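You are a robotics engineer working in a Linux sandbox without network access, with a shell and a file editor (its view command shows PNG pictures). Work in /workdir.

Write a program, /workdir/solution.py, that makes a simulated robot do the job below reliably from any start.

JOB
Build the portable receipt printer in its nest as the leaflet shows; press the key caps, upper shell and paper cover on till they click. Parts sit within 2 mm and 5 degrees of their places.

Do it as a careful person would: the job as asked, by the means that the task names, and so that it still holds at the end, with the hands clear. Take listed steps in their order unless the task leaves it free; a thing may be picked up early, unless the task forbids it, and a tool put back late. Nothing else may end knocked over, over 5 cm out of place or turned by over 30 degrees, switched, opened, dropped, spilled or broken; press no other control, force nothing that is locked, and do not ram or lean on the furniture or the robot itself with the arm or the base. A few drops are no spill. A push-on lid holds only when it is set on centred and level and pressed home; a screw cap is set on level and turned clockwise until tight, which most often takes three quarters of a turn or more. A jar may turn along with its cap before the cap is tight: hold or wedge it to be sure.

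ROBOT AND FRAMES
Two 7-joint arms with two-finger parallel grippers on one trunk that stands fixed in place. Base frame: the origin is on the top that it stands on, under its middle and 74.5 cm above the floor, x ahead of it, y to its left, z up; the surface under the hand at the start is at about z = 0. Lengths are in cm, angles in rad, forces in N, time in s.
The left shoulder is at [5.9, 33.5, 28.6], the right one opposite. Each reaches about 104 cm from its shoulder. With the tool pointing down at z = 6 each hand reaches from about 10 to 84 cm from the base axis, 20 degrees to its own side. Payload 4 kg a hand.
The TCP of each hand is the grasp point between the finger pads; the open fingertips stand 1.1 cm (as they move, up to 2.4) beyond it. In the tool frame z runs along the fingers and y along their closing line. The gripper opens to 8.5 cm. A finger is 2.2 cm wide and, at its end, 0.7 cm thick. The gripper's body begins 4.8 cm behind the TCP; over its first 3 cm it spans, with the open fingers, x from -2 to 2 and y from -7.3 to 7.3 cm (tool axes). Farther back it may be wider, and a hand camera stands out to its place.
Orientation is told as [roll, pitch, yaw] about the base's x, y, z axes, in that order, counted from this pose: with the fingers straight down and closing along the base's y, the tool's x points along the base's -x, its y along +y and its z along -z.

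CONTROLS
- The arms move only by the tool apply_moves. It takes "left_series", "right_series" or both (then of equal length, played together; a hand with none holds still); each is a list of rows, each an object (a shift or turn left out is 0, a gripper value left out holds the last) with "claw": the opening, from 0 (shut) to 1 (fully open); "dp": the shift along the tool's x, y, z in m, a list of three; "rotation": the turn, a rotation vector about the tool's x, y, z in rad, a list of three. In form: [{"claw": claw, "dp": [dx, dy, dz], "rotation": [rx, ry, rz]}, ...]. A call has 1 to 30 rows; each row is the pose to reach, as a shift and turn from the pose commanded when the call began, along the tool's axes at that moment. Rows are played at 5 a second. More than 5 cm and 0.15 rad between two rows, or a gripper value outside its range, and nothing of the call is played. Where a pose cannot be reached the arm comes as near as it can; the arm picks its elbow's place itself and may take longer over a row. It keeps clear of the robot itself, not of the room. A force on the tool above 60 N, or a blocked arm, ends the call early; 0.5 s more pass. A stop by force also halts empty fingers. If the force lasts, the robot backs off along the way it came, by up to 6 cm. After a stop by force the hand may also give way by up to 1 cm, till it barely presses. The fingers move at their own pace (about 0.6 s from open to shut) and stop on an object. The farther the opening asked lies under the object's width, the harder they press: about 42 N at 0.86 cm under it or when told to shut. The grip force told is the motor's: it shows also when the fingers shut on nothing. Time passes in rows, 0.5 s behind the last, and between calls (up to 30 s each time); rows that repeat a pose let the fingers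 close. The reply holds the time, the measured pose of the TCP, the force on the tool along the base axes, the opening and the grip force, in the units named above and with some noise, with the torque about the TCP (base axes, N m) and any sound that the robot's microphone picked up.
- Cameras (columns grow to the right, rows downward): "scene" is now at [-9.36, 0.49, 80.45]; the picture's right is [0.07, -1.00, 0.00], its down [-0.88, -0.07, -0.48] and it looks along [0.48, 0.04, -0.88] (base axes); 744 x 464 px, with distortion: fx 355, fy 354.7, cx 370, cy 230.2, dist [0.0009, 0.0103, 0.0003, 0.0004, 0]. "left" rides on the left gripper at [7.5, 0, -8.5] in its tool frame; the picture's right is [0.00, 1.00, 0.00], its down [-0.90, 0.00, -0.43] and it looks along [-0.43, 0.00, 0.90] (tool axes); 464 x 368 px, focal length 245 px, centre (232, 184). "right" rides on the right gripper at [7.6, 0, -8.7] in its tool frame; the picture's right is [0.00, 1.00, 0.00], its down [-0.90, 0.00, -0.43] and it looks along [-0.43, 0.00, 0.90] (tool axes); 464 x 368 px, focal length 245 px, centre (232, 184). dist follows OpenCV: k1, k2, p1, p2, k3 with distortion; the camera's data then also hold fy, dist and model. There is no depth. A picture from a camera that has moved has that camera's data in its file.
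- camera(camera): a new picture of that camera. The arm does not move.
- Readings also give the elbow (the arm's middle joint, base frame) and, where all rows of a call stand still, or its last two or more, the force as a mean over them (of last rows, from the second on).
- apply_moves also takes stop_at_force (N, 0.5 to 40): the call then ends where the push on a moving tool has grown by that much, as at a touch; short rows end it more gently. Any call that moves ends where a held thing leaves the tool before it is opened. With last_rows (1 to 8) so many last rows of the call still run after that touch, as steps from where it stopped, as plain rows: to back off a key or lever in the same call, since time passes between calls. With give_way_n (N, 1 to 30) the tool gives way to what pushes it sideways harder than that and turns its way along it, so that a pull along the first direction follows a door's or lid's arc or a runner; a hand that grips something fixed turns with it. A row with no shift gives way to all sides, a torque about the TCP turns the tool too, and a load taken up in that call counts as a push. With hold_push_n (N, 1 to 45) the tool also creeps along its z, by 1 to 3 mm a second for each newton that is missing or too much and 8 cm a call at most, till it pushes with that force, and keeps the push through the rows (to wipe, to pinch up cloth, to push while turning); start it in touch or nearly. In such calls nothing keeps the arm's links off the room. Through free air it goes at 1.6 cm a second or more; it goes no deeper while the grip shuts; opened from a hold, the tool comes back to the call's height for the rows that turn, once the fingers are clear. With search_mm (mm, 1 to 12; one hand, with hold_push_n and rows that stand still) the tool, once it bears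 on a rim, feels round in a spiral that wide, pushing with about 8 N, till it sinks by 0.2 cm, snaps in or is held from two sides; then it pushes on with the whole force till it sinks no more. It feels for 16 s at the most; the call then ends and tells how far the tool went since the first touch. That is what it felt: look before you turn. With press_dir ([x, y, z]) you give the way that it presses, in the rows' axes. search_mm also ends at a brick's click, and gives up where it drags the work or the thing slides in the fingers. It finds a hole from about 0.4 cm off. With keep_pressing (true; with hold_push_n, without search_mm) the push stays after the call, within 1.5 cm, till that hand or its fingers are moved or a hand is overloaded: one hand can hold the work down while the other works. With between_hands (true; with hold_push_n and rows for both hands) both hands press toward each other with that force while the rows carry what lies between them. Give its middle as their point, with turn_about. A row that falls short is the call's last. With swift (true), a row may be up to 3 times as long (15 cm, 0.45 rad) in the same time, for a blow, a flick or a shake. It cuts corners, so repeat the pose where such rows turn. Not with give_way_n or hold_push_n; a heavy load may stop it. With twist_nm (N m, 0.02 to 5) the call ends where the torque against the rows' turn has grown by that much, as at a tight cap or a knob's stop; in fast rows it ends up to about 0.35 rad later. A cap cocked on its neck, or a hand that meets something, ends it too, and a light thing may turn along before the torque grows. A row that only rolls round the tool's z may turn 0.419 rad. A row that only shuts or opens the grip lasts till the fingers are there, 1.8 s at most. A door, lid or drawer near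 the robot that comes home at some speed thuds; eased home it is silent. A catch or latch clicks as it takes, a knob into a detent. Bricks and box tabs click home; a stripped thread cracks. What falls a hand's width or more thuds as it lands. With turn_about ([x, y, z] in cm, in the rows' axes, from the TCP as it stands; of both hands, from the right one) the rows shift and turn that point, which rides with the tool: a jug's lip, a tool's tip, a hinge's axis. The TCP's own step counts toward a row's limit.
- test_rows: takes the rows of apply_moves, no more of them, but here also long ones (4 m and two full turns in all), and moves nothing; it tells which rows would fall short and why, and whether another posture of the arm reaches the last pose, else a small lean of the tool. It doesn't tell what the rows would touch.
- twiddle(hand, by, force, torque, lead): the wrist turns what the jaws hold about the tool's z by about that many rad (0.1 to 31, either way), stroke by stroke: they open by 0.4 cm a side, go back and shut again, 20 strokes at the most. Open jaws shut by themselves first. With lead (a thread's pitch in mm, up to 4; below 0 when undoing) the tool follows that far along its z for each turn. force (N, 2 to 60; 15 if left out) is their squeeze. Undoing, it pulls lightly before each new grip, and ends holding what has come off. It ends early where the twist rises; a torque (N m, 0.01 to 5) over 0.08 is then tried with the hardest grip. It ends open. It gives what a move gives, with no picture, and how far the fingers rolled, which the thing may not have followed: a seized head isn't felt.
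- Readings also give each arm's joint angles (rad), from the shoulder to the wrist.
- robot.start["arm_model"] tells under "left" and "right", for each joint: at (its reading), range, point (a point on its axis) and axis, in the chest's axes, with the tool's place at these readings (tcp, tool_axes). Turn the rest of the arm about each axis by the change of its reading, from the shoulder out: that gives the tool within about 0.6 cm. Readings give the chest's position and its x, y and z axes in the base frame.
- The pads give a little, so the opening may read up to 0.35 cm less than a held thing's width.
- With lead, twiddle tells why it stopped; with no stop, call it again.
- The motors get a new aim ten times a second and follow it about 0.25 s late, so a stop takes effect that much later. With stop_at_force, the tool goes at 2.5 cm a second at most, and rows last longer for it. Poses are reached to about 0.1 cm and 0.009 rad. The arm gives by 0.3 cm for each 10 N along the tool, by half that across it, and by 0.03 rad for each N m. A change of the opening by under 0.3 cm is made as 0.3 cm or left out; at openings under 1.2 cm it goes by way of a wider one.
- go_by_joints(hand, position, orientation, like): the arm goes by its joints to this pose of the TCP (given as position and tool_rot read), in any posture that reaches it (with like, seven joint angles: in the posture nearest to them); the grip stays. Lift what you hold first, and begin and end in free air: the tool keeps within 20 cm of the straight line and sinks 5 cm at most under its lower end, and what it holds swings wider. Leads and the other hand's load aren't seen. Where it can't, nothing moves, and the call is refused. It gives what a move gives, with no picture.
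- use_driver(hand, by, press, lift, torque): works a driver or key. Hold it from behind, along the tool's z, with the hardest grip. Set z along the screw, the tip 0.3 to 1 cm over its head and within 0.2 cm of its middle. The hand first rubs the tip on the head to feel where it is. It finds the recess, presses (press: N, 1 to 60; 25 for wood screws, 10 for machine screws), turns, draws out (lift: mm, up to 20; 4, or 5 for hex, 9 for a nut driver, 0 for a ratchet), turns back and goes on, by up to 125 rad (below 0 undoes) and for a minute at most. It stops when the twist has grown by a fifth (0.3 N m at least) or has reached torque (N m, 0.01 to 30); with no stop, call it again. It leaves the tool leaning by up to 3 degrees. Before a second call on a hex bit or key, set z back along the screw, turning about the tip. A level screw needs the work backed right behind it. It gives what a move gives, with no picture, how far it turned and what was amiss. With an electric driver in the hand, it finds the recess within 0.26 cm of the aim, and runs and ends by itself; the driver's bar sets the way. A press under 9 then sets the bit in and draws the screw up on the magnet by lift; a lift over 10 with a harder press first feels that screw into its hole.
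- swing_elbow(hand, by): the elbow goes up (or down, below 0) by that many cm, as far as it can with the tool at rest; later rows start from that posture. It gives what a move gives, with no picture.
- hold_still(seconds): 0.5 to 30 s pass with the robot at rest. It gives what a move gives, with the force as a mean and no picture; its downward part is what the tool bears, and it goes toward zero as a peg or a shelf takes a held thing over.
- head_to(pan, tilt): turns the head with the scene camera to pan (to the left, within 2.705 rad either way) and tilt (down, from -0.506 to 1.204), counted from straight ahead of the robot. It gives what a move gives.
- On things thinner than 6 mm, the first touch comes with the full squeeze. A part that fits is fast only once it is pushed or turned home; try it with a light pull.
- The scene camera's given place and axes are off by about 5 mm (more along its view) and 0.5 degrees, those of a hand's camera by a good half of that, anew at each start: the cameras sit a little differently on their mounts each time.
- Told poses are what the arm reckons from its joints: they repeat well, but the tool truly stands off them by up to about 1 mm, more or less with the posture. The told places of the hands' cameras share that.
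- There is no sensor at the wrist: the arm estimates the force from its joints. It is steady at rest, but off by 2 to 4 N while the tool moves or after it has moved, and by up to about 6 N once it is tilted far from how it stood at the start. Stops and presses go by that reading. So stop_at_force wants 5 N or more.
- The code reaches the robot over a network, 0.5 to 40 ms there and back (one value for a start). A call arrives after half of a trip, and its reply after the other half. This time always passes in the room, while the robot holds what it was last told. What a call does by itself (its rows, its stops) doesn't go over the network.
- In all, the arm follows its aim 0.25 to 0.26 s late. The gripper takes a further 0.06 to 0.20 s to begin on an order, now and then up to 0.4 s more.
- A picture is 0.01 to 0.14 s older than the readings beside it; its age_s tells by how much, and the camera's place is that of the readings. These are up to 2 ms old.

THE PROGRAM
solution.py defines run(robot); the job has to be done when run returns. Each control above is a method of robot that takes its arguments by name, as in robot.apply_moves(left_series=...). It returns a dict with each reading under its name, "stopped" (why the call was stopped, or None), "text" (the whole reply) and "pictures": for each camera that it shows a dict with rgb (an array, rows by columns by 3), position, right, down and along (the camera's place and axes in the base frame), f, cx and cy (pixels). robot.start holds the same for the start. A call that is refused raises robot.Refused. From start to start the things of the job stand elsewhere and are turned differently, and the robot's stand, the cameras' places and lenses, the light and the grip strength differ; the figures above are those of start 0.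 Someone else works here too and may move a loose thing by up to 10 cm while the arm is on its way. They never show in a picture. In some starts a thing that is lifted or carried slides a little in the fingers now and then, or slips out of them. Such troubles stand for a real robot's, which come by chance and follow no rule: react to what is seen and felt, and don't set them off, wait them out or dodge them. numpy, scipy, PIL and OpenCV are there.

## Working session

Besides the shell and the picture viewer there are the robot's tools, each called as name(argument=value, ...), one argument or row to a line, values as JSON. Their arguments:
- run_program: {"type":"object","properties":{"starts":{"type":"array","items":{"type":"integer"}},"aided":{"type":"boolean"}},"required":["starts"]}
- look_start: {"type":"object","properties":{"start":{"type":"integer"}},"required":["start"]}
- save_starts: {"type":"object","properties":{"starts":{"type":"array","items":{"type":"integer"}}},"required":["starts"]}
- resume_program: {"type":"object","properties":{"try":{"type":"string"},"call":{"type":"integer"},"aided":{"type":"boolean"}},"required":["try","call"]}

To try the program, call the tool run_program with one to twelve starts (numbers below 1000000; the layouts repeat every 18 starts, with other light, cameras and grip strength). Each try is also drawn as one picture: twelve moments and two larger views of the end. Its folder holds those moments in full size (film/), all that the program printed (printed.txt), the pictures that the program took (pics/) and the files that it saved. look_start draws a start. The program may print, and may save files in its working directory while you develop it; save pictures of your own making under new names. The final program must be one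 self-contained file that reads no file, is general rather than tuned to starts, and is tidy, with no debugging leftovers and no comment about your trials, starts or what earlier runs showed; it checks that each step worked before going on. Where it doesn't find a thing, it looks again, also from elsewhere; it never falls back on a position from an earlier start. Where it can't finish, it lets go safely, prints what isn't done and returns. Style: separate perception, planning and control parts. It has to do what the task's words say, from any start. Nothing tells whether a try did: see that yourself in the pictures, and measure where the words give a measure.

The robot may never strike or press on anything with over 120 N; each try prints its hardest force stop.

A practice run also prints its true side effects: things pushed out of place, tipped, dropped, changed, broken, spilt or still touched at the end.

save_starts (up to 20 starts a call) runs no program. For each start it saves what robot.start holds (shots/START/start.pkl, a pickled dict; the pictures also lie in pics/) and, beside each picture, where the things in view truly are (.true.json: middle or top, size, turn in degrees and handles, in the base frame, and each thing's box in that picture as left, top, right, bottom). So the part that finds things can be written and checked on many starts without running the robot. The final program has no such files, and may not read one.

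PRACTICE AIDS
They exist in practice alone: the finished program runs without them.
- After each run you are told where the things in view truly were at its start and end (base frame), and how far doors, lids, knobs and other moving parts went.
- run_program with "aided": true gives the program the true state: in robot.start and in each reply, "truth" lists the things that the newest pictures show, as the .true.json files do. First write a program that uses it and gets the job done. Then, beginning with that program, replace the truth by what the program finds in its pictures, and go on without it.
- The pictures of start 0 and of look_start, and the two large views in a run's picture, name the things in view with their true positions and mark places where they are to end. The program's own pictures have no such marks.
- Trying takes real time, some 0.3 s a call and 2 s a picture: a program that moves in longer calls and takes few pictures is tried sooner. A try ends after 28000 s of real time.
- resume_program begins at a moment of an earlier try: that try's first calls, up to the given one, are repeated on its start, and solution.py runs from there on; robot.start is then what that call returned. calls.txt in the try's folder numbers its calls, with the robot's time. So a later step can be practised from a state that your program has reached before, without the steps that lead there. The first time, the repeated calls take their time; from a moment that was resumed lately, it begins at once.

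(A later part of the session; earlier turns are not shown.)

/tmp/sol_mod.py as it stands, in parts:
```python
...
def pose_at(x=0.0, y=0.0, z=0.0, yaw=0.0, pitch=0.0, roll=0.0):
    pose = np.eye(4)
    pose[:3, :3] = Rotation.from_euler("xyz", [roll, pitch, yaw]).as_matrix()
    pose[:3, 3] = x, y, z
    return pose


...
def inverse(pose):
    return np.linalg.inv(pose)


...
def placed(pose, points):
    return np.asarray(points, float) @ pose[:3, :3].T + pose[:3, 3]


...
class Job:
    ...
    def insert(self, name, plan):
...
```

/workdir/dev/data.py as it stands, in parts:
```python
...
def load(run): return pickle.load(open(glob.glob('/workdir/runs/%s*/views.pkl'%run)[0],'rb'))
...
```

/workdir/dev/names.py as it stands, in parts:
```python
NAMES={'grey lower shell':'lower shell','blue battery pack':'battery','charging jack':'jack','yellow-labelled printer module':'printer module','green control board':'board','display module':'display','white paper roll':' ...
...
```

run_program(
  starts=[324,325,326,327,328,329,330,331,332,333,334,335],
)

```text
start 324: the program ran to its end; ended at 568 s after 306 calls; force stops 0; side effects: none; picture: runs/041_start324/film.png
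truly, at the start (base frame, cm): grey lower shell middle [30.9, 16.0, 1.4], turned -65.0 degrees; blue battery pack middle [10.6, 23.9, 1.0], turned 155.0 degrees; charging jack middle [14.1, 1.2, 0.6], turned -116.0 degrees; yellow-labelled printer module middle [51.9, 28.5, 1.6], turned 73.0 degrees; green control board middle [46.1, 14.9, 1.9], turned -98.0 degrees; display module middle [27.8, -29.5, 0.6], turned 12.0 degrees; white paper roll middle [18.1, -21.0, 1.5], turned 102.0 degrees; green key cap middle [11.4, -26.7, 0.6], turned -148.0 degrees; red key cap middle [32.5, -5.9, 0.6], turned 136.0 degrees; orange upper shell middle [38.1, -13.3, 1.3], turned -89.0 degrees; smoked paper cover middle [25.2, -10.3, 0.6], turned 109.0 degrees; leaflet middle [61.7, -0.3, 13.3], turned -90.0 degrees; roll cradle middle [25.3, -21.8, 0.6], turned -84.0 degrees; black parts bin middle [65.8, -49.0, 3.8], turned -90.0 degrees
truly, at the end (base frame, cm): grey lower shell middle [31.8, 1.0, 2.2], turned -90.0 degrees; yellow-labelled printer module middle [36.1, 1.0, 2.7], turned 90.0 degrees; green control board middle [29.8, 1.0, 3.6], turned -90.0 degrees; display module middle [30.8, 1.0, 3.9], turned 90.0 degrees; white paper roll middle [36.8, 1.1, 3.0], turned 90.0 degrees; green key cap middle [28.3, 3.2, 4.2], turned -102.0 degrees; red key cap middle [28.3, -1.2, 4.2], turned 136.0 degrees; orange upper shell middle [31.8, 1.0, 3.9], turned -90.0 degrees; smoked paper cover middle [36.5, 1.0, 5.2], turned 90.0 degrees; board rest middle [46.1, 14.9, 0.7], turned -98.0 degrees; yellow parts bin middle [65.8, 53.0, 3.8], turned -90.0 degrees

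start 325: the program ran to its end; ended at 432 s after 257 calls; force stops 0; side effects: none; picture: runs/041_start325/film.png
truly, at the start (base frame, cm): grey lower shell middle [26.1, 28.8, 1.4], turned 129.0 degrees; blue battery pack middle [26.1, 48.3, 1.0], turned 12.0 degrees; charging jack middle [19.1, 7.5, 0.6], turned -90.0 degrees; yellow-labelled printer module middle [53.4, 38.2, 1.6], turned 156.0 degrees; green control board middle [43.4, 20.9, 1.9], turned -80.0 degrees; display module middle [44.0, 10.8, 0.6], turned -108.0 degrees; white paper roll middle [29.6, -24.7, 1.5], turned -10.0 degrees; green key cap middle [18.6, 17.1, 0.6], turned 8.0 degrees; red key cap middle [24.4, -12.0, 0.6], turned 125.0 degrees; orange upper shell middle [39.9, -2.9, 1.3], turned -83.0 degrees; smoked paper cover middle [19.5, 0.3, 0.6], turned -113.0 degrees; leaflet middle [62.9, 10.0, 13.3], turned -91.0 degrees; roll cradle middle [31.8, -16.0, 0.6], turned -90.0 degrees
truly, at the end (base frame, cm): grey lower shell middle [31.8, 11.0, 2.2], turned -90.0 degrees; blue battery pack middle [29.6, 11.1, 2.0], turned -89.0 degrees; charging jack middle [25.8, 11.1, 1.6], turned 180.0 degrees; yellow-labelled printer module middle [36.1, 11.1, 2.7], turned 90.0 degrees; green control board middle [29.8, 11.0, 3.6], turned -90.0 degrees; display module middle [30.9, 11.0, 3.9], turned -90.0 degrees; white paper roll middle [36.7, 11.0, 2.9], turned 90.0 degrees; green key cap middle [28.3, 13.2, 4.2], turned -82.0 degrees; red key cap middle [28.3, 8.8, 4.2], turned 57.0 degrees; orange upper shell middle [31.8, 11.0, 3.9], turned -90.0 degrees; smoked paper cover middle [36.5, 11.0, 5.2], turned -90.0 degrees; roll cradle middle [31.8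, -16.0, 0.6], turned -90.0 degrees; black parts bin middle [65.8, -39.0, 3.8], turned -90.0 degrees

start 326: the program ran to its end; ended at 506 s after 290 calls; force stops 0; side effects: none; picture: runs/041_start326/film.png
truly, at the start (base frame, cm): grey lower shell middle [44.2, 36.2, 1.4], turned -15.0 degrees; blue battery pack middle [12.5, 18.7, 1.0], turned 5.0 degrees; charging jack middle [15.5, 12.4, 0.6], turned -73.0 degrees; yellow-labelled printer module middle [28.2, 33.6, 1.6], turned 91.0 degrees; green control board middle [34.0, 11.7, 1.9], turned -83.0 degrees; display module middle [20.1, 0.4, 0.6], turned 116.0 degrees; white paper roll middle [39.9, -30.4, 1.5], turned 120.0 degrees; green key cap middle [40.1, -5.9, 0.6], turned -46.0 degrees; red key cap middle [60.8, -27.9, 0.6], turned 135.0 degrees; orange upper shell middle [36.9, -14.0, 1.3], turned -95.0 degrees; smoked paper cover middle [5.8, -20.9, 0.6], turned -143.0 degrees; roll cradle middle [31.8, -26.0, 0.6], turned -90.0 degrees; leaflet middle [63.4, 1.6, 13.3], turned -91.0 degrees; board rest middle [34.0, 11.7, 0.7], turned -83.0 degrees
truly, at the end (base frame, cm): grey lower shell middle [31.8, 1.0, 2.2], turned -90.0 degrees; yellow-labelled printer module middle [36.0, 1.0, 2.7], turned 90.0 degrees; green control board middle [29.7, 1.0, 3.6], turned -90.0 degrees; display module middle [30.8, 1.0, 3.9], turned 90.0 degrees; white paper roll middle [36.7, 1.0, 2.9], turned 90.0 degrees; green key cap middle [28.2, 3.2, 4.2], turned 26.0 degrees; red key cap middle [28.2, -1.2, 4.2], turned -180.0 degrees; orange upper shell middle [31.8, 1.0, 3.9], turned -90.0 degrees; smoked paper cover middle [36.4, 1.0, 5.2], turned -90.0 degrees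; yellow parts bin middle [65.8, 53.0, 3.8], turned -90.0 degrees; board rest middle [34.0, 11.7, 0.7], turned -83.0 degrees; roll cradle middle [31.8, -26.0, 0.6], turned -90.0 degrees

start 327: the program ran to its end; ended at 548 s after 305 calls; force stops 0; side effects: none; picture: runs/041_start327/film.png
truly, at the start (base frame, cm): grey lower shell middle [22.8, 10.5, 1.4], turned 101.0 degrees; blue battery pack middle [16.3, 26.3, 1.0], turned 115.0 degrees; charging jack middle [21.7, 34.4, 0.6], turned -82.0 degrees; yellow-labelled printer module middle [41.8, 33.3, 1.6], turned 149.0 degrees; green control board middle [38.3, 10.5, 1.9], turned -93.0 degrees; display module middle [39.3, -8.3, 0.6], turned 163.0 degrees; white paper roll middle [17.8, -37.3, 1.5], turned 78.0 degrees; green key cap middle [0.0, -13.3, 0.6], turned 83.0 degrees; red key cap middle [17.3, -9.1, 0.6], turned 48.0 degrees; orange upper shell middle [26.6, -17.3, 1.3], turned -86.0 degrees; smoked paper cover middle [42.7, -32.8, 0.6], turned 63.0 degrees; leaflet middle [57.4, 2.8, 13.3], turned -91.0 degrees; roll cradle middle [26.8, -31.0, 0.6], turned -90.0 degrees; black parts bin middle [60.8, -54.0, 3.8], turned -90.0 degrees
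truly, at the end (base frame, cm): grey lower shell middle [26.8, -4.0, 2.2], turned -90.0 degrees; yellow-labelled printer module middle [31.1, -4.1, 2.7], turned 90.0 degrees; green control board middle [24.8, -4.1, 3.6], turned -90.0 degrees; display module middle [25.9, -4.1, 3.9], turned 90.0 degrees; white paper roll middle [31.8, -4.1, 2.9], turned 90.0 degrees; green key cap middle [23.3, -1.9, 4.2], turned 104.0 degrees; red key cap middle [23.3, -6.3, 4.2], turned 138.0 degrees; orange upper shell middle [26.8, -4.0, 3.9], turned -90.0 degrees; smoked paper cover middle [31.5, -4.0, 5.2], turned 90.0 degrees; black parts bin middle [60.8, -54.0, 3.8], turned -90.0 degrees; roll cradle middle [26.8, -31.0, 0.6], turned -90.0 degrees

start 328: the program ran to its end; ended at 564 s after 321 calls; force stops 0; side effects: none; picture: runs/041_start328/film.png
truly, at the start (base frame, cm): grey lower shell middle [26.4, 20.1, 1.4], turned 81.0 degrees; blue battery pack middle [36.2, 39.9, 1.0], turned -57.0 degrees; charging jack middle [15.3, 31.6, 0.6], turned -72.0 degrees; yellow-labelled printer module middle [43.0, 24.5, 1.6], turned 153.0 degrees; green control board middle [40.9, 12.7, 1.9], turned -86.0 degrees; display module middle [44.4, -2.9, 0.6], turned 90.0 degrees; white paper roll middle [13.8, -22.0, 1.5], turned 32.0 degrees; green key cap middle [18.7, -4.7, 0.6], turned -89.0 degrees; red key cap middle [22.6, -25.1, 0.6], turned -24.0 degrees; orange upper shell middle [37.9, -12.1, 1.3], turned -98.0 degrees; smoked paper cover middle [47.2, -34.8, 0.6], turned -122.0 degrees; roll cradle middle [31.8, -26.0, 0.6], turned -90.0 degrees; leaflet middle [62.7, 3.4, 13.3], turned -92.0 degrees; black parts bin middle [65.8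, -49.0, 3.8], turned -90.0 degrees
truly, at the end (base frame, cm): grey lower shell middle [31.8, 1.0, 2.2], turned -90.0 degrees; yellow-labelled printer module middle [36.3, 1.0, 2.7], turned 90.0 degrees; green control board middle [29.8, 1.0, 3.6], turned -90.0 degrees; display module middle [30.9, 1.0, 3.9], turned 90.0 degrees; white paper roll middle [36.9, 0.9, 2.9], turned 90.0 degrees; green key cap middle [28.3, 3.2, 4.2], turned -66.0 degrees; red key cap middle [28.3, -1.2, 4.2], turned 88.0 degrees; orange upper shell middle [31.8, 1.0, 3.9], turned -90.0 degrees; smoked paper cover middle [36.5, 1.0, 5.2], turned -90.0 degrees; roll cradle middle [31.8, -26.0, 0.6], turned -90.0 degrees; board rest middle [40.9, 12.7, 0.7], turned -86.0 degrees; black parts bin middle [65.8, -49.0, 3.8], turned -90.0 degrees; yellow parts bin middle [65.8, 53.0, 3.8], turned -90.0 degrees; leaflet middle [62.7, 3.4, 13.3], turned -92.0 degrees

start 329: the program ran to its end; ended at 759 s after 398 calls; force stops 0; side effects: mp upper is still touched; picture: runs/041_start329/film.png
truly, at the start (base frame, cm): grey lower shell middle [32.4, 14.3, 1.4], turned -50.0 degrees; blue battery pack middle [15.0, -7.6, 1.0], turned 10.0 degrees; charging jack middle [11.0, 1.4, 0.6], turned -175.0 degrees; yellow-labelled printer module middle [-7.2, -11.6, 1.6], turned -177.0 degrees; green control board middle [-0.4, 19.4, 1.9], turned 94.0 degrees; display module middle [15.2, 35.4, 0.6], turned 75.0 degrees; white paper roll middle [9.3, 63.1, 1.5], turned -134.0 degrees; green key cap middle [-1.2, 30.8, 0.6], turned 56.0 degrees; red key cap middle [3.8, 60.2, 0.6], turned -27.0 degrees; orange upper shell middle [34.7, 43.8, 1.3], turned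 -124.0 degrees; smoked paper cover middle [24.8, 62.2, 0.6], turned -7.0 degrees
truly, at the end (base frame, cm): grey lower shell middle [13.2, 23.9, 2.2], turned 90.0 degrees; yellow-labelled printer module middle [9.0, 23.9, 2.7], turned -89.0 degrees; display module middle [14.2, 23.9, 3.9], turned 90.0 degrees; white paper roll middle [8.3, 23.7, 3.0], turned 91.0 degrees; green key cap middle [16.8, 21.7, 4.3], turned -79.0 degrees; red key cap middle [16.8, 26.1, 4.3], turned 85.0 degrees; orange upper shell middle [13.2, 23.9, 3.9], turned 90.0 degrees; smoked paper cover middle [8.5, 23.9, 5.2], turned -89.0 degrees; roll cradle middle [13.2, 51.0, 0.6], turned 90.0 degrees; black parts bin middle [-20.8, 74.0, 3.8], turned 90.0 degrees

start 330: the program ran to its end; ended at 481 s after 277 calls; force stops 0; side effects: none; picture: runs/041_start330/film.png
truly, at the start (base frame, cm): grey lower shell middle [22.6, 16.5, 1.4], turned -171.0 degrees; blue battery pack middle [35.0, 23.4, 1.0], turned 58.0 degrees; charging jack middle [15.5, 27.9, 0.6], turned 143.0 degrees; yellow-labelled printer module middle [43.8, 33.3, 1.6], turned -131.0 degrees; green control board middle [40.4, 11.5, 1.9], turned -77.0 degrees; display module middle [28.4, -14.0, 0.6], turned -1.0 degrees; white paper roll middle [24.3, -21.5, 1.5], turned 32.0 degrees; green key cap middle [33.6, -32.3, 0.6], turned 31.0 degrees; red key cap middle [38.3, -27.4, 0.6], turned 29.0 degrees; orange upper shell middle [39.9, -12.4, 1.3], turned -103.0 degrees; smoked paper cover middle [48.6, -31.7, 0.6], turned -73.0 degrees; leaflet middle [62.0, 0.6, 13.3], turned -87.0 degrees; roll cradle middle [31.8, -26.0, 0.6], turned -90.0 degrees; black parts bin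 middle [65.8, -49.0, 3.8], turned -90.0 degrees
truly, at the end (base frame, cm): grey lower shell middle [31.8, 1.0, 2.2], turned -90.0 degrees; yellow-labelled printer module middle [36.0, 1.0, 2.7], turned 90.0 degrees; green control board middle [29.7, 1.0, 3.6], turned -90.0 degrees; display module middle [30.8, 1.0, 3.9], turned 90.0 degrees; white paper roll middle [36.6, 1.0, 3.0], turned 90.0 degrees; green key cap middle [28.2, 3.2, 4.2], turned 76.0 degrees; red key cap middle [28.2, -1.2, 4.2], turned -37.0 degrees; orange upper shell middle [31.8, 1.0, 3.9], turned -90.0 degrees; smoked paper cover middle [36.4, 1.0, 5.2], turned -90.0 degrees; roll cradle middle [31.8, -26.0, 0.6], turned -90.0 degrees; board rest middle [40.4, 11.5, 0.7], turned -77.0 degrees; black parts bin middle [65.8, -49.0, 3.8], turned -90.0 degrees; yellow parts bin middle [65.8, 53.0, 3.8], turned -90.0 degrees; leaflet middle [62.0, 0.6, 13.3], turned -87.0 degrees

start 331: the program ran to its end; ended at 714 s after 367 calls; force stops 0; side effects: none; picture: runs/041_start331/film.png
truly, at the start (base frame, cm): grey lower shell middle [34.5, 19.7, 1.4], turned -119.0 degrees; blue battery pack middle [52.2, 19.8, 1.0], turned 43.0 degrees; charging jack middle [35.8, -1.0, 0.6], turned -108.0 degrees; yellow-labelled printer module middle [45.9, 30.7, 1.6], turned 142.0 degrees; green control board middle [42.0, 7.1, 1.9], turned -133.0 degrees; display module middle [10.5, 2.7, 0.6], turned -133.0 degrees; white paper roll middle [4.8, 8.5, 1.5], turned 133.0 degrees; green key cap middle [14.4, -12.8, 0.6], turned 156.0 degrees; red key cap middle [30.1, -0.9, 0.6], turned -135.0 degrees; orange upper shell middle [-12.7, -7.4, 1.3], turned 64.0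 degrees; smoked paper cover middle [15.8, -5.0, 0.6], turned -45.0 degrees; leaflet middle [42.0, -16.4, 13.3], turned -136.0 degrees
truly, at the end (base frame, cm): grey lower shell middle [23.3, 6.5, 2.2], turned -135.0 degrees; blue battery pack middle [21.7, 8.0, 2.0], turned 44.0 degrees; charging jack middle [19.0, 10.8, 1.6], turned 135.0 degrees; yellow-labelled printer module middle [26.2, 3.5, 2.7], turned 45.0 degrees; green control board middle [21.8, 7.9, 3.6], turned -135.0 degrees; display module middle [22.5, 7.1, 3.9], turned -135.0 degrees; white paper roll middle [26.8, 3.1, 3.0], turned 45.0 degrees; green key cap middle [22.3, 10.5, 4.2], turned 172.0 degrees; red key cap middle [19.1, 7.4, 4.2], turned -45.0 degrees; orange upper shell middle [23.3, 6.5, 3.9], turned -135.0 degrees; smoked paper cover middle [26.5, 3.2, 5.2], turned 45.0 degrees; roll cradle middle [4.1, -12.6, 0.6], turned -135.0 degrees

start 332: the program ran to its end; ended at 658 s after 357 calls; force stops 0; side effects: none; picture: runs/041_start332/film.png
truly, at the start (base frame, cm): grey lower shell middle [22.4, 21.9, 1.4], turned 75.0 degrees; blue battery pack middle [36.0, 29.0, 1.0], turned 83.0 degrees; charging jack middle [30.7, 34.6, 0.6], turned 158.0 degrees; yellow-labelled printer module middle [6.8, 21.5, 1.6], turned -77.0 degrees; green control board middle [35.7, 9.5, 1.9], turned -106.0 degrees; display module middle [48.6, -23.6, 0.6], turned 12.0 degrees; white paper roll middle [30.4, -33.1, 1.5], turned 44.0 degrees; green key cap middle [2.9, -21.8, 0.6], turned -63.0 degrees; red key cap middle [29.1, -6.0, 0.6], turned -177.0 degrees; orange upper shell middle [21.6, -15.2, 1.3], turned 82.0 degrees; smoked paper cover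 middle [0.9, -14.2, 0.6], turned -112.0 degrees; leaflet middle [51.7, 1.2, 13.3], turned -88.0 degrees; yellow parts bin middle [55.8, 53.0, 3.8], turned -90.0 degrees; roll cradle middle [21.8, -26.0, 0.6], turned -90.0 degrees
truly, at the end (base frame, cm): grey lower shell middle [21.8, 1.0, 2.2], turned -90.0 degrees; yellow-labelled printer module middle [26.0, 1.0, 2.7], turned 89.0 degrees; green control board middle [19.7, 1.0, 3.6], turned -90.0 degrees; display module middle [20.9, 1.0, 3.9], turned 90.0 degrees; white paper roll middle [26.7, 1.0, 3.0], turned 89.0 degrees; green key cap middle [18.2, 3.2, 4.2], turned -38.0 degrees; red key cap middle [18.2, -1.2, 4.2], turned 165.0 degrees; orange upper shell middle [21.8, 1.0, 3.9], turned -90.0 degrees; smoked paper cover middle [26.4, 1.0, 5.2], turned -90.0 degrees; yellow parts bin middle [55.8, 53.0, 3.8], turned -90.0 degrees; board rest middle [35.7, 9.5, 0.7], turned -106.0 degrees

start 333: the program ran to its end; ended at 503 s after 287 calls; force stops 0; side effects: none; picture: runs/041_start333/film.png
truly, at the start (base frame, cm): grey lower shell middle [28.1, 24.6, 1.4], turned -84.0 degrees; blue battery pack middle [21.8, 44.0, 1.0], turned 172.0 degrees; charging jack middle [16.3, 19.4, 0.6], turned -54.0 degrees; yellow-labelled printer module middle [26.2, 36.1, 1.6], turned 172.0 degrees; green control board middle [45.2, 29.8, 1.9], turned -105.0 degrees; display module middle [26.3, -19.0, 0.6], turned -125.0 degrees; white paper roll middle [15.2, 5.4, 1.5], turned 121.0 degrees; green key cap middle [23.6, -9.0, 0.6], turned 145.0 degrees; red key cap middle [24.9, 2.2, 0.6], turned 64.0 degrees; orange upper shell middle [38.8, -4.1, 1.3], turned 112.0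 degrees; smoked paper cover middle [45.9, -20.4, 0.6], turned -128.0 degrees; yellow parts bin middle [65.8, 63.0, 3.8], turned -90.0 degrees; leaflet middle [61.2, 12.1, 13.3], turned -89.0 degrees; roll cradle middle [31.8, -16.0, 0.6], turned -90.0 degrees
truly, at the end (base frame, cm): grey lower shell middle [31.8, 11.0, 2.2], turned -90.0 degrees; yellow-labelled printer module middle [36.1, 11.1, 2.7], turned 90.0 degrees; green control board middle [29.8, 11.1, 3.6], turned -90.0 degrees; display module middle [30.9, 11.1, 3.9], turned -90.0 degrees; white paper roll middle [36.8, 11.0, 2.9], turned 90.0 degrees; green key cap middle [28.3, 13.3, 4.2], turned 168.0 degrees; red key cap middle [28.3, 8.9, 4.2], turned 61.0 degrees; orange upper shell middle [31.8, 11.0, 3.9], turned -90.0 degrees; smoked paper cover middle [36.5, 11.0, 5.2], turned -90.0 degrees; board rest middle [45.2, 29.8, 0.7], turned -105.0 degrees; yellow parts bin middle [65.8, 63.0, 3.8], turned -90.0 degrees

start 334: the program ran to its end; ended at 459 s after 263 calls; force stops 0; side effects: none; picture: runs/041_start334/film.png
truly, at the start (base frame, cm): grey lower shell middle [12.8, 2.7, 1.4], turned 174.0 degrees; blue battery pack middle [3.5, 21.3, 1.0], turned -139.0 degrees; charging jack middle [32.5, 18.3, 0.6], turned 32.0 degrees; yellow-labelled printer module middle [37.6, 36.0, 1.6], turned 179.0 degrees; green control board middle [45.3, 15.8, 1.9], turned -122.0 degrees; display module middle [29.3, -32.1, 0.6], turned 142.0 degrees; white paper roll middle [33.0, -12.8, 1.5], turned -156.0 degrees; green key cap middle [44.3, -18.4, 0.6], turned 137.0 degrees; red key cap middle [44.5, -36.9, 0.6], turned 116.0 degrees; orange upper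 shell middle [17.9, -17.1, 1.3], turned -8.0 degrees; smoked paper cover middle [44.9, 5.4, 0.6], turned -23.0 degrees; leaflet middle [63.2, -1.3, 13.3], turned -91.0 degrees; roll cradle middle [31.8, -26.0, 0.6], turned -90.0 degrees; black parts bin middle [65.8, -49.0, 3.8], turned -90.0 degrees
truly, at the end (base frame, cm): grey lower shell middle [31.8, 1.0, 2.2], turned -90.0 degrees; yellow-labelled printer module middle [36.0, 1.0, 2.7], turned 89.0 degrees; green control board middle [29.8, 1.0, 3.6], turned -90.0 degrees; display module middle [30.9, 1.0, 3.9], turned 90.0 degrees; white paper roll middle [36.7, 1.0, 2.9], turned -91.0 degrees; green key cap middle [28.3, 3.2, 4.2], turned -177.0 degrees; red key cap middle [28.3, -1.2, 4.2], turned -176.0 degrees; orange upper shell middle [31.8, 1.0, 3.9], turned -90.0 degrees; smoked paper cover middle [36.5, 1.0, 5.2], turned -90.0 degrees; board rest middle [45.3, 15.8, 0.7], turned -123.0 degrees; yellow parts bin middle [65.8, 53.0, 3.8], turned -90.0 degrees

start 335: the program ran to its end; ended at 493 s after 285 calls; force stops 0; side effects: none; picture: runs/041_start335/film.png
truly, at the start (base frame, cm): grey lower shell middle [24.1, 32.0, 1.4], turned -88.0 degrees; blue battery pack middle [12.0, 18.0, 1.0], turned 13.0 degrees; charging jack middle [47.2, 5.7, 0.6], turned 121.0 degrees; yellow-labelled printer module middle [38.1, 32.5, 1.6], turned -123.0 degrees; green control board middle [46.4, 19.2, 1.9], turned -119.0 degrees; display module middle [52.0, -13.7, 0.6], turned -53.0 degrees; white paper roll middle [28.6, 26.0, 1.5], turned 1.0 degrees; green key cap middle [25.4, -24.0, 0.6], turned 91.0 degrees; red key cap middle [14.9, -0.6, 0.6], turned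 -10.0 degrees; orange upper shell middle [30.7, -3.2, 1.3], turned -92.0 degrees; smoked paper cover middle [43.3, -27.3, 0.6], turned -41.0 degrees; leaflet middle [63.4, 11.1, 13.3], turned -90.0 degrees; roll cradle middle [31.8, -16.0, 0.6], turned -90.0 degrees
truly, at the end (base frame, cm): grey lower shell middle [31.8, 11.0, 2.2], turned -90.0 degrees; yellow-labelled printer module middle [36.0, 10.9, 2.7], turned 89.0 degrees; green control board middle [29.8, 10.9, 3.6], turned -90.0 degrees; display module middle [30.9, 11.0, 3.9], turned -90.0 degrees; white paper roll middle [36.7, 10.9, 2.9], turned 89.0 degrees; green key cap middle [28.3, 13.1, 4.2], turned 159.0 degrees; red key cap middle [28.3, 8.7, 4.2], turned 101.0 degrees; orange upper shell middle [31.8, 11.0, 3.9], turned -90.0 degrees; smoked paper cover middle [36.5, 11.0, 5.2], turned 90.0 degrees; roll cradle middle [31.8, -16.0, 0.6], turned -90.0 degrees; black parts bin middle [65.8, -39.0, 3.8], turned -90.0 degrees
```

```bash
cd /workdir && ls runs/041_start328 runs/041_start328/film; ls runs/041_start328/pics | wc -l; ls runs/041_start328/pics | tail -5; cat runs/041_start3*/printed.txt; ls dev; python3 -c "
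import json,glob
f=sorted(glob.glob('shots/1/*.true.json')+glob.glob('shots/1/pics/*.true.json'))
print(open(f[0]).read()[:900])"
```

```text
runs/041_start328:
calls.txt
film
film.png
pics
printed.txt
solution.py

runs/041_start328/film:
00_0s.png
01_56s.png
02_75s.png
03_104s.png
04_140s.png
05_168s.png
06_212s.png
07_252s.png
08_327s.png
09_404s.png
10_477s.png
11_564s.png
150
344_right.png
346_right.json
346_right.png
358_right.json
358_right.png
anyset.py
ba.py
bal.py
base.py
bundle.pkl
bundle.py
cal17.pkl
cfg.py
cmp.py
crops.py
data.py
flat.py
kin.py
kin0.py
layouts.pkl
lib.py
mk.sh
mot0.py
names.py
p_cmp.py
p_drop.py
p_probe.py
p_track.py
picfile.py
pics.py
rect.py
rep.py
sheet.py
show.sh
slips.py
state_313.pkl
stats_spot.py
sum.sh
t8.py
tail.py
test_any.py
test_far.py
test_far.sh
test_near.py
test_near.sh
test_plan.py
tomo.py
track.py
truthviews.py
why.py
zoom.py
{"time_s": 0.0, "things": [{"name": "grey lower shell", "centre": [26.1, 28.8, 1.4], "size": [8.8, 15.0, 2.8], "yaw": 129.0, "tilt": 0, "foot_top_z": [0.0, 2.8]}, {"name": "blue battery pack", "centre": [26.1, 48.3, 1.0], "size": [6.7, 3.7, 1.9], "yaw": 12.0, "tilt": 0, "foot_top_z": [0.0, 1.9]}, {"name": "charging jack", "centre": [19.1, 7.5, 0.6], "size": [2.2, 1.3, 1.1], "yaw": -90.0, "tilt": 0, "foot_top_z": [0.0, 1.1]}, {"name": "yellow-labelled printer module", "centre": [53.4, 38.2, 1.6], "size": [7.1, 5.6, 3.2], "yaw": 156.0, "tilt": 0, "foot_top_z": [0.0, 3.2], "box": [254, 96, 314, 159]}, {"name": "green control board", "centre": [43.4, 21.0, 1.9], "size": [7.6, 6.0, 1.1], "yaw": -80.0, "tilt": 0, "foot_top_z": [1.4, 2.5], "box": [115, 13, 188, 79]}, {"name": "display module", "centre": [44.0, 10.8, 0.6], "size": [3.4, 2.0, 1.2], "yaw": -108.0, "tilt": 0, "foot_top_z": [0.0, 1.
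```

View /workdir/runs/041_start328/film.png

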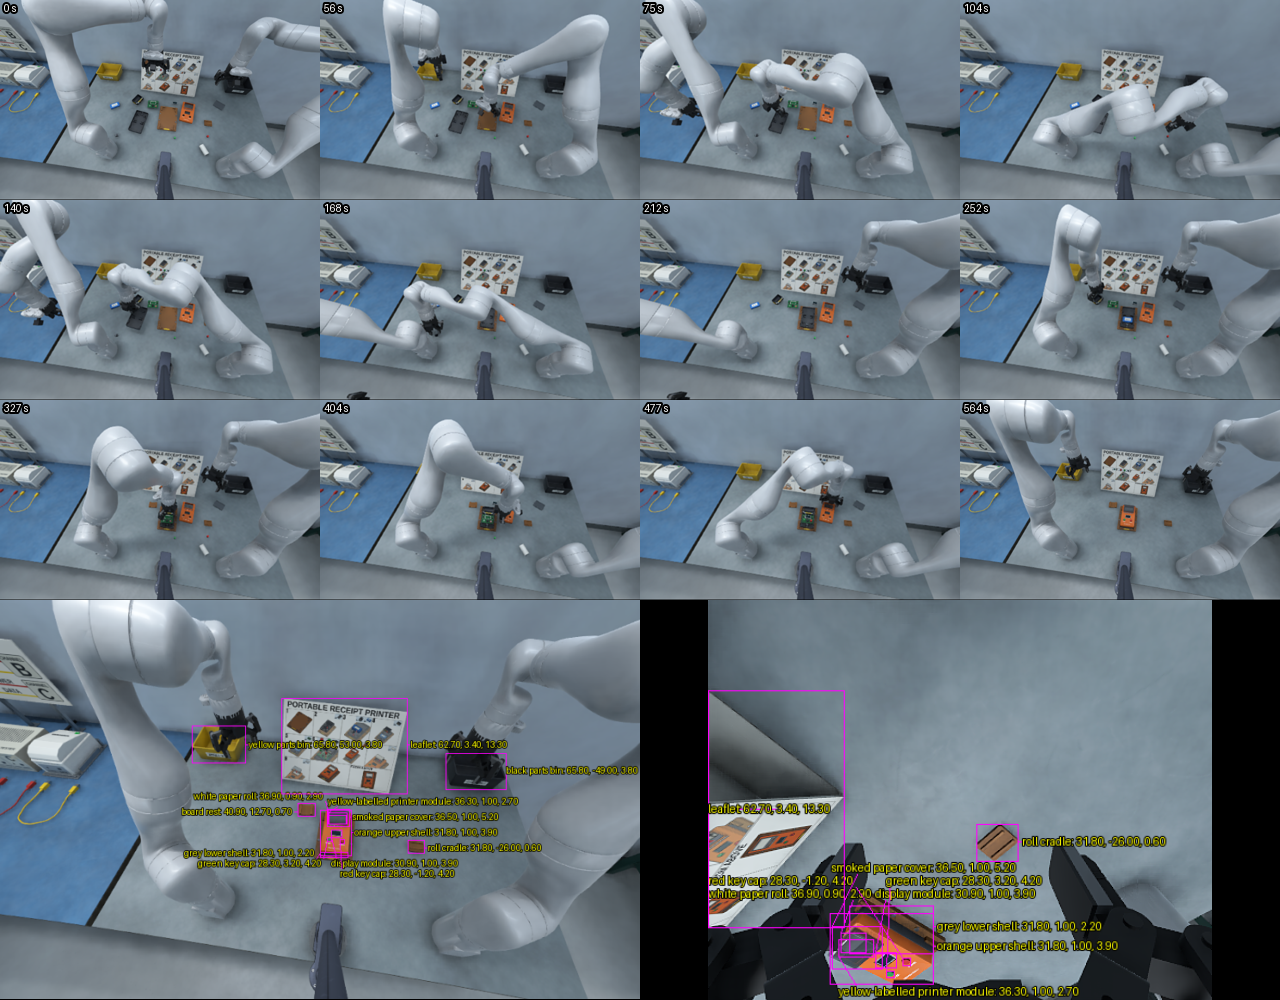

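```bash
cd /workdir && cat > /tmp/conf.py <<'EOF'
import glob,re,collections,numpy as np
D=collections.defaultdict(list)
for f in sorted(glob.glob('/workdir/runs/0[23]*/log.txt')):
    run=f.split('/')[-2]
    if int(run[:3])<25: continue
    for l in open(f):
        m=re.match(r'\s+confirmed (.*) True \[(.*?)\] \[(.*?)\]',l)
        if m: D[m[1]].append((run,np.array(m[2].split(),float),np.array(m[3].split(),float)))
for n,v in D.items():
    a=np.array([x[1] for x in v]); r=np.array([x[2] for x in v])
    d=np.linalg.norm(a[:,:2],axis=1)
    print(n,len(v),'mean',a.mean(0).round(3),'sd',a.std(0).round(3),'maxyaw',np.abs(r[:,2]).max(),'>0.15:',[(v[i][0],a[i,:2].tolist()) for i in np.where(d>0.15)[0]])
EOF
python3 /tmp/conf.py
```

```text
lower shell 62 mean [0.018 0.029 0.   ] sd [0.045 0.037 0.   ] maxyaw 0.6 >0.15: []
jack 63 mean [ 0.037 -0.003  0.   ] sd [0.029 0.027 0.   ] maxyaw 2.3 >0.15: []
battery 62 mean [-0.026 -0.015  0.   ] sd [0.043 0.019 0.   ] maxyaw 0.7 >0.15: []
printer module 60 mean [ 0.018 -0.045  0.   ] sd [0.038 0.052 0.   ] maxyaw 0.7 >0.15: [('031_start203', [0.09, -0.16]), ('032_start220', [0.01, -0.17])]
board 60 mean [-0.01   0.024  0.   ] sd [0.026 0.04  0.   ] maxyaw 0.8 >0.15: []
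red cap 57 mean [ 0.019 -0.02   0.   ] sd [0.043 0.028 0.   ] maxyaw 0.0 >0.15: []
green cap 56 mean [-0.006 -0.016  0.   ] sd [0.048 0.021 0.   ] maxyaw 0.0 >0.15: []
display 54 mean [ 0.006 -0.011  0.   ] sd [0.043 0.039 0.   ] maxyaw 1.1 >0.15: [('025_start4', [0.17, -0.01])]
upper shell 52 mean [-0.016  0.022  0.   ] sd [0.05 0.05 0.  ] maxyaw 0.7 >0.15: [('031_start208', [0.16, 0.01])]
roll 48 mean [0. 0. 0.] sd [0. 0. 0.] maxyaw 180.0 >0.15: []
cover 46 mean [0.005 0.025 0.   ] sd [0.046 0.063 0.   ] maxyaw 1.1 >0.15: [('031_start204', [-0.05, 0.15]), ('032_start223', [-0.06, -0.15]), ('033_start221', [0.16, 0.03]), ('033_start225', [-0.06, -0.18]), ('033_start259', [-0.06, 0.19]), ('035_start315', [-0.15, -0.04])]
```

```bash
cd /workdir && cat runs/041_start328/calls.txt | sed -n 150,215p | cut -c1-200
```

```text
150 279.8 s apply_moves
151 279.8 s camera
152 281.5 s apply_moves
153 283.1 s apply_moves
154 284.9 s apply_moves
155 285.2 s test_rows
156 286.5 s apply_moves
157 286.5 s camera
158 289.6 s apply_moves
159 290.6 s apply_moves
160 291.1 s test_rows
161 295.6 s apply_moves
162 295.7 s camera
163 298.8 s test_rows
164 300.4 s apply_moves
165 300.4 s camera
166 300.5 s test_rows
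167 303.7 s apply_moves
168 303.7 s camera
169 303.8 s test_rows
170 307.8 s apply_moves
171 307.8 s camera
172 327.0 s test_rows
173 329.4 s apply_moves
174 330.5 s apply_moves
175 332.1 s apply_moves
176 333.9 s apply_moves
177 335.2 s apply_moves
178 336.1 s test_rows
179 337.9 s apply_moves
180 339.6 s apply_moves
181 341.7 s apply_moves
182 344.3 s apply_moves
183 344.9 s test_rows
184 348.8 s apply_moves
185 348.9 s camera
186 352.2 s test_rows
187 354.7 s apply_moves
188 354.8 s camera
189 356.3 s test_rows
190 357.9 s apply_moves
191 357.9 s camera
192 362.5 s apply_moves
193 362.5 s camera
194 364.3 s apply_moves
195 366.2 s apply_moves
196 367.9 s apply_moves
197 368.2 s test_rows
198 369.1 s apply_moves
199 369.2 s camera
200 371.9 s apply_moves
201 374.1 s apply_moves
202 376.4 s apply_moves
203 376.5 s camera
204 378.0 s test_rows
205 382.7 s apply_moves
206 382.8 s test_rows
207 385.9 s apply_moves
208 386.0 s camera
209 388.4 s test_rows
210 392.1 s apply_moves
211 392.2 s camera
212 395.6 s apply_moves
213 395.7 s camera
214 397.3 s apply_moves
215 398.7 s apply_moves
```

```bash
cd /workdir && cat src/[a-f]_*.py > /tmp/sol_mod.py && cat dev/names.py && cat > /tmp/tr.py <<'EOF'
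import sys,pickle,glob
sys.path.insert(0,'/tmp')
import numpy as np, sol_mod as S
exec(open('/workdir/dev/names.py').read())
out={}
for f in sorted(glob.glob('/workdir/runs/03[0-5]*/views.pkl'))+sorted(glob.glob('/workdir/runs/02[5-9]*/views.pkl')):
    try: V=pickle.load(open(f,'rb'))
    except Exception: continue
    seq=[]
    for v in V:
        T={NAMES.get(t['name'],t['name']):t for t in v['truth'] or []}
        if 'lower shell' not in T or 'lower shell' not in v['seated']: continue
        sh=T['lower shell']; P=S.pose_at(*sh['centre'],np.radians(sh['yaw']))
        seq.append((v['step'],{n:S.placed(S.inverse(P),t['centre']).round(2) for n,t in T.items() if n in v['seated']}))
    out[f.split('/')[-2]]=seq
pickle.dump(out,open('/tmp/tr.pkl','wb'))
EOF
timeout 570 python3 /tmp/tr.py; python3 - <<'EOF'
import pickle,numpy as np,collections
o=pickle.load(open('/tmp/tr.pkl','rb'))
for n in ('jack','battery','printer module','board','display','upper shell','roll'):
    last=[(r,[d[n] for s,d in q if n in d]) for r,q in o.items()]
    last=[(r,l) for r,l in last if l]
    a=np.array([l[-1] for r,l in last]); b=np.array([l[0] for r,l in last])
    print(n,len(a),'first',b.mean(0).round(2),b.std(0).round(2),'last',a.mean(0).round(2),a.std(0).round(2),'min',a.min(0),'max',a.max(0))
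    if n=='printer module': print(sorted(collections.Counter(a[:,1].round(1)).items()), sorted(collections.Counter(b[:,1].round(1)).items()),[r for r,l in last if l[-1][1]>4.37])
EOF
```

```text
NAMES={'grey lower shell':'lower shell','blue battery pack':'battery','charging jack':'jack','yellow-labelled printer module':'printer module','green control board':'board','display module':'display','white paper roll':'roll','green key cap':'green cap','red key cap':'red cap','orange upper shell':'upper shell','smoked paper cover':'cover','leaflet':'leaflet','roll cradle':'cradle','black parts bin':'black bin','yellow parts bin':'yellow bin','board rest':'board rest','nest':'nest'}
def true_pose(t):
    n=NAMES[t['name']]; c=t['centre']; y=np.radians(t['yaw']); sh=SHAPES[n]
    if n=='leaflet': return pose_at(c[0],c[1],0,y)@pose_at(0,-9.5,0,roll=sh.lean)
    return sh.lying(c[0],c[1],y,max(0,round(c[2]-sh.half[2],1)) if n in('board','roll') else 0)
jack 64 first [-0.   -6.04 -0.6 ] [0.05 0.06 0.  ] last [ 0.01 -5.98 -0.6 ] [0.07 0.52 0.02] min [-0.28 -6.1  -0.6 ] max [ 0.1  -1.84 -0.5 ]
battery 63 first [-0.   -2.16 -0.2 ] [0.05 0.05 0.  ] last [ 0.01 -2.17 -0.2 ] [0.05 0.06 0.  ] min [-0.1 -2.3 -0.2] max [ 0.1 -2.1 -0.2]
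printer module 61 first [-0.    4.27  0.5 ] [0.05 0.09 0.03] last [0.   4.28 0.5 ] [0.06 0.08 0.  ] min [-0.1  4.1  0.5] max [0.1 4.4 0.5]
[(np.float64(4.1), 4), (np.float64(4.2), 17), (np.float64(4.3), 29), (np.float64(4.4), 11)] [(np.float64(3.8), 1), (np.float64(4.1), 2), (np.float64(4.2), 16), (np.float64(4.3), 35), (np.float64(4.4), 7)] ['031_start203', '031_start210', '035_start314', '035_start323', '025_start0', '025_start1', '025_start10', '025_start188', '025_start2', '026_start0', '026_start9']
board 61 first [ 0.   -2.04  1.4 ] [0.06 0.05 0.  ] last [ 0.02 -2.07  1.4 ] [0.06 0.07 0.02] min [-0.1 -2.2  1.4] max [ 0.1 -2.   1.5]
display 54 first [ 0.01 -0.96  1.7 ] [0.07 0.07 0.03] last [ 0.02 -0.98  1.7 ] [0.07 0.07 0.  ] min [-0.1 -1.1  1.7] max [ 0.14 -0.9   1.7 ]
upper shell 52 first [-0.  -0.   1.7] [0.01 0.01 0.  ] last [0.  0.  1.7] [0. 0. 0.] min [0.  0.  1.7] max [0.  0.  1.7]
roll 49 first [0.01 4.98 0.73] [0.06 0.08 0.05] last [0.01 4.95 0.72] [0.05 0.08 0.04] min [-0.1  4.8  0.7] max [0.1 5.1 0.8]
```

```bash
cd /workdir && python3 - <<'EOF'
import pickle,numpy as np,re,glob
o=pickle.load(open('/tmp/tr.pkl','rb'))
rows=[]
for r,q in o.items():
    l=[(s,d['printer module']) for s,d in q if 'printer module' in d]
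    txt=open('/workdir/runs/%s/log.txt'%r).read()
    m=re.findall(r'confirmed printer module True \[(.*?)\]',txt)
    if not l or not m: continue
    seg=txt[txt.index('==== printer module'):]; seg=seg[:seg.index('confirmed printer module True')]
    low=re.findall(r'lowered True \[(.*?)\]',seg); tk=re.findall(r'take printer module (\w+) cost \S+ grip \[(.*?)\].*tilt (\S+)',seg)
    fh=re.findall(r'fit printer module q(\S+) n(\d+) \[(.*?)\]',seg)
    c=np.array(m[-1].split(),float)
    ys=[p[1] for s,p in l]
    rows.append((4.24-c[1],np.median(ys[:4]),ys[-1]))
    if 4.24-c[1]>4.33 or ys[-1]>4.35: print(r,'meas %.2f'%(4.24-c[1]),'true',np.round(ys[::max(1,len(ys)//6)],1),'low',low[-1],tk[-1],'inhand',fh[-2] if len(fh)>1 else '', 'SLID' in seg)
a=np.array(rows); print(a.mean(0),a.std(0),np.corrcoef(a.T).round(2), (a[:,0]-a[:,1]).std(), np.polyfit(a[:,0],a[:,1],1))
EOF
```

```text
031_start203 meas 4.40 true [4.4 4.4 4.4 4.4 4.3 4.4] low -0.03  0.03  0.05 ('right', '0.   0.   1.75 1.57 5.5 ', '0.35') inhand ('0.42', '46', '0.   0.06 0.03') False
031_start210 meas 4.31 true [4.3 4.3 4.3 4.3 4.3 4.4] low 0.08 0.01 0.01 ('left', '0.   0.6  2.35 0.   7.1 ', '0.00') inhand ('0.70', '56', ' 0.   -0.1   0.15') False
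032_start220 meas 4.41 true [4.3 4.3 4.3 4.3 4.3 4.4] low  0.07  0.02 -0.01 ('left', '0.   0.6  2.35 0.   7.1 ', '0.00') inhand ('0.65', '59', ' 0.02 -0.08  0.08') False
032_start241 meas 4.35 true [4.3 4.3 4.4 4.4 4.4 4.3] low  0.08 -0.06 -0.01 ('left', '0.   0.6  2.35 0.   7.1 ', '0.00') inhand ('0.62', '57', ' 0.04 -0.13  0.11') False
033_start226 meas 4.35 true [4.4 4.4 4.4 4.4 4.4 4.4 4.4] low -0.07  0.02 -0.   ('left', '0.   0.6  2.35 0.   7.1 ', '0.00') inhand ('0.79', '59', '-0.07 -0.02  0.12') False
035_start314 meas 4.27 true [4.3 4.3 4.3 4.3 4.3 4.3 4.4] low -0.03  0.02  0.01 ('right', '0.   0.6  2.35 0.   7.1 ', '0.00') inhand ('0.83', '55', '0.03 0.03 0.16') False
035_start320 meas 4.36 true [4.4 4.4 4.4 4.4 4.4 4.3 4.3] low  0.06 -0.   -0.   ('left', '0.   0.6  2.35 0.   7.1 ', '0.00') inhand ('0.68', '55', ' 0.02 -0.13  0.15') False
035_start323 meas 4.34 true [4.3 4.3 4.3 4.4 4.4 4.4] low  0.07  0.03 -0.02 ('left', '0.   0.6  2.35 0.   7.1 ', '0.00') inhand ('0.63', '56', ' 0.01 -0.11  0.15') False
025_start0 meas 4.33 true [4.4 4.4 4.4 4.4 4.4 4.4 4.4 4.4] low  0.04 -0.02 -0.06 ('left', '0.   0.6  2.35 0.   7.1 ', '0.26') inhand ('0.65', '56', ' 0.02 -0.11  0.09') False
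025_start1 meas 4.38 true [4.4 4.4 4.4 4.4 4.4 4.4 4.4] low -0.02 -0.03 -0.01 ('left', '0.   0.6  2.35 0.   7.1 ', '0.00') inhand ('0.72', '57', '-0.02 -0.1   0.11') False
025_start10 meas 4.36 true [4.4 4.4 4.4 4.4 4.4 4.4] low  0.03 -0.02 -0.03 ('left', '0.   0.6  2.35 0.   7.1 ', '0.28') inhand ('0.67', '62', ' 0.01 -0.09  0.05') True
025_start188 meas 4.31 true [4.2 4.3 4.3 4.3 4.3 4.3 4.4] low 0.02 0.01 0.01 ('right', '0.   0.6  2.35 0.   7.1 ', '0.00') inhand ('0.62', '59', '-0.    0.01  0.02') False
025_start2 meas 4.24 true [4.2 4.2 4.2 4.2 4.2 4.4 4.5] low  0.01  0.   -0.06 ('right', '0.   0.6  2.35 0.   7.1 ', '0.00') inhand ('0.69', '57', '-0.03 -0.1   0.12') False
026_start0 meas 4.31 true [4.3 4.3 4.3 4.3 4.3 4.3 4.4] low 0.   0.   0.01 ('left', '0.   0.6  2.35 0.   7.1 ', '0.00') inhand ('0.66', '57', ' 0.07 -0.12  0.09') False
026_start6 meas 4.34 true [4.3 4.3 4.3 4.3 4.4 4.5] low  0.06 -0.01 -0.03 ('left', '0.   0.6  2.35 0.   7.1 ', '0.00') inhand ('0.63', '56', '-0.   -0.09  0.13') False
026_start9 meas 4.30 true [4.3 4.3 4.3 4.4 4.4 4.4 4.4] low -0.   -0.07 -0.04 ('left', '0.   0.6  2.35 0.   7.1 ', '0.00') inhand ('0.58', '60', ' 0.01  0.03 -0.01') False
[4.28533333 4.27166667 4.27666667] [0.05216853 0.09121708 0.08311973] [[1.   0.6  0.6 ]
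 [0.6  1.   0.39]
 [0.6  0.39 1.  ]] 0.07273162234467818 [ 1.05678942 -0.25702825]
```

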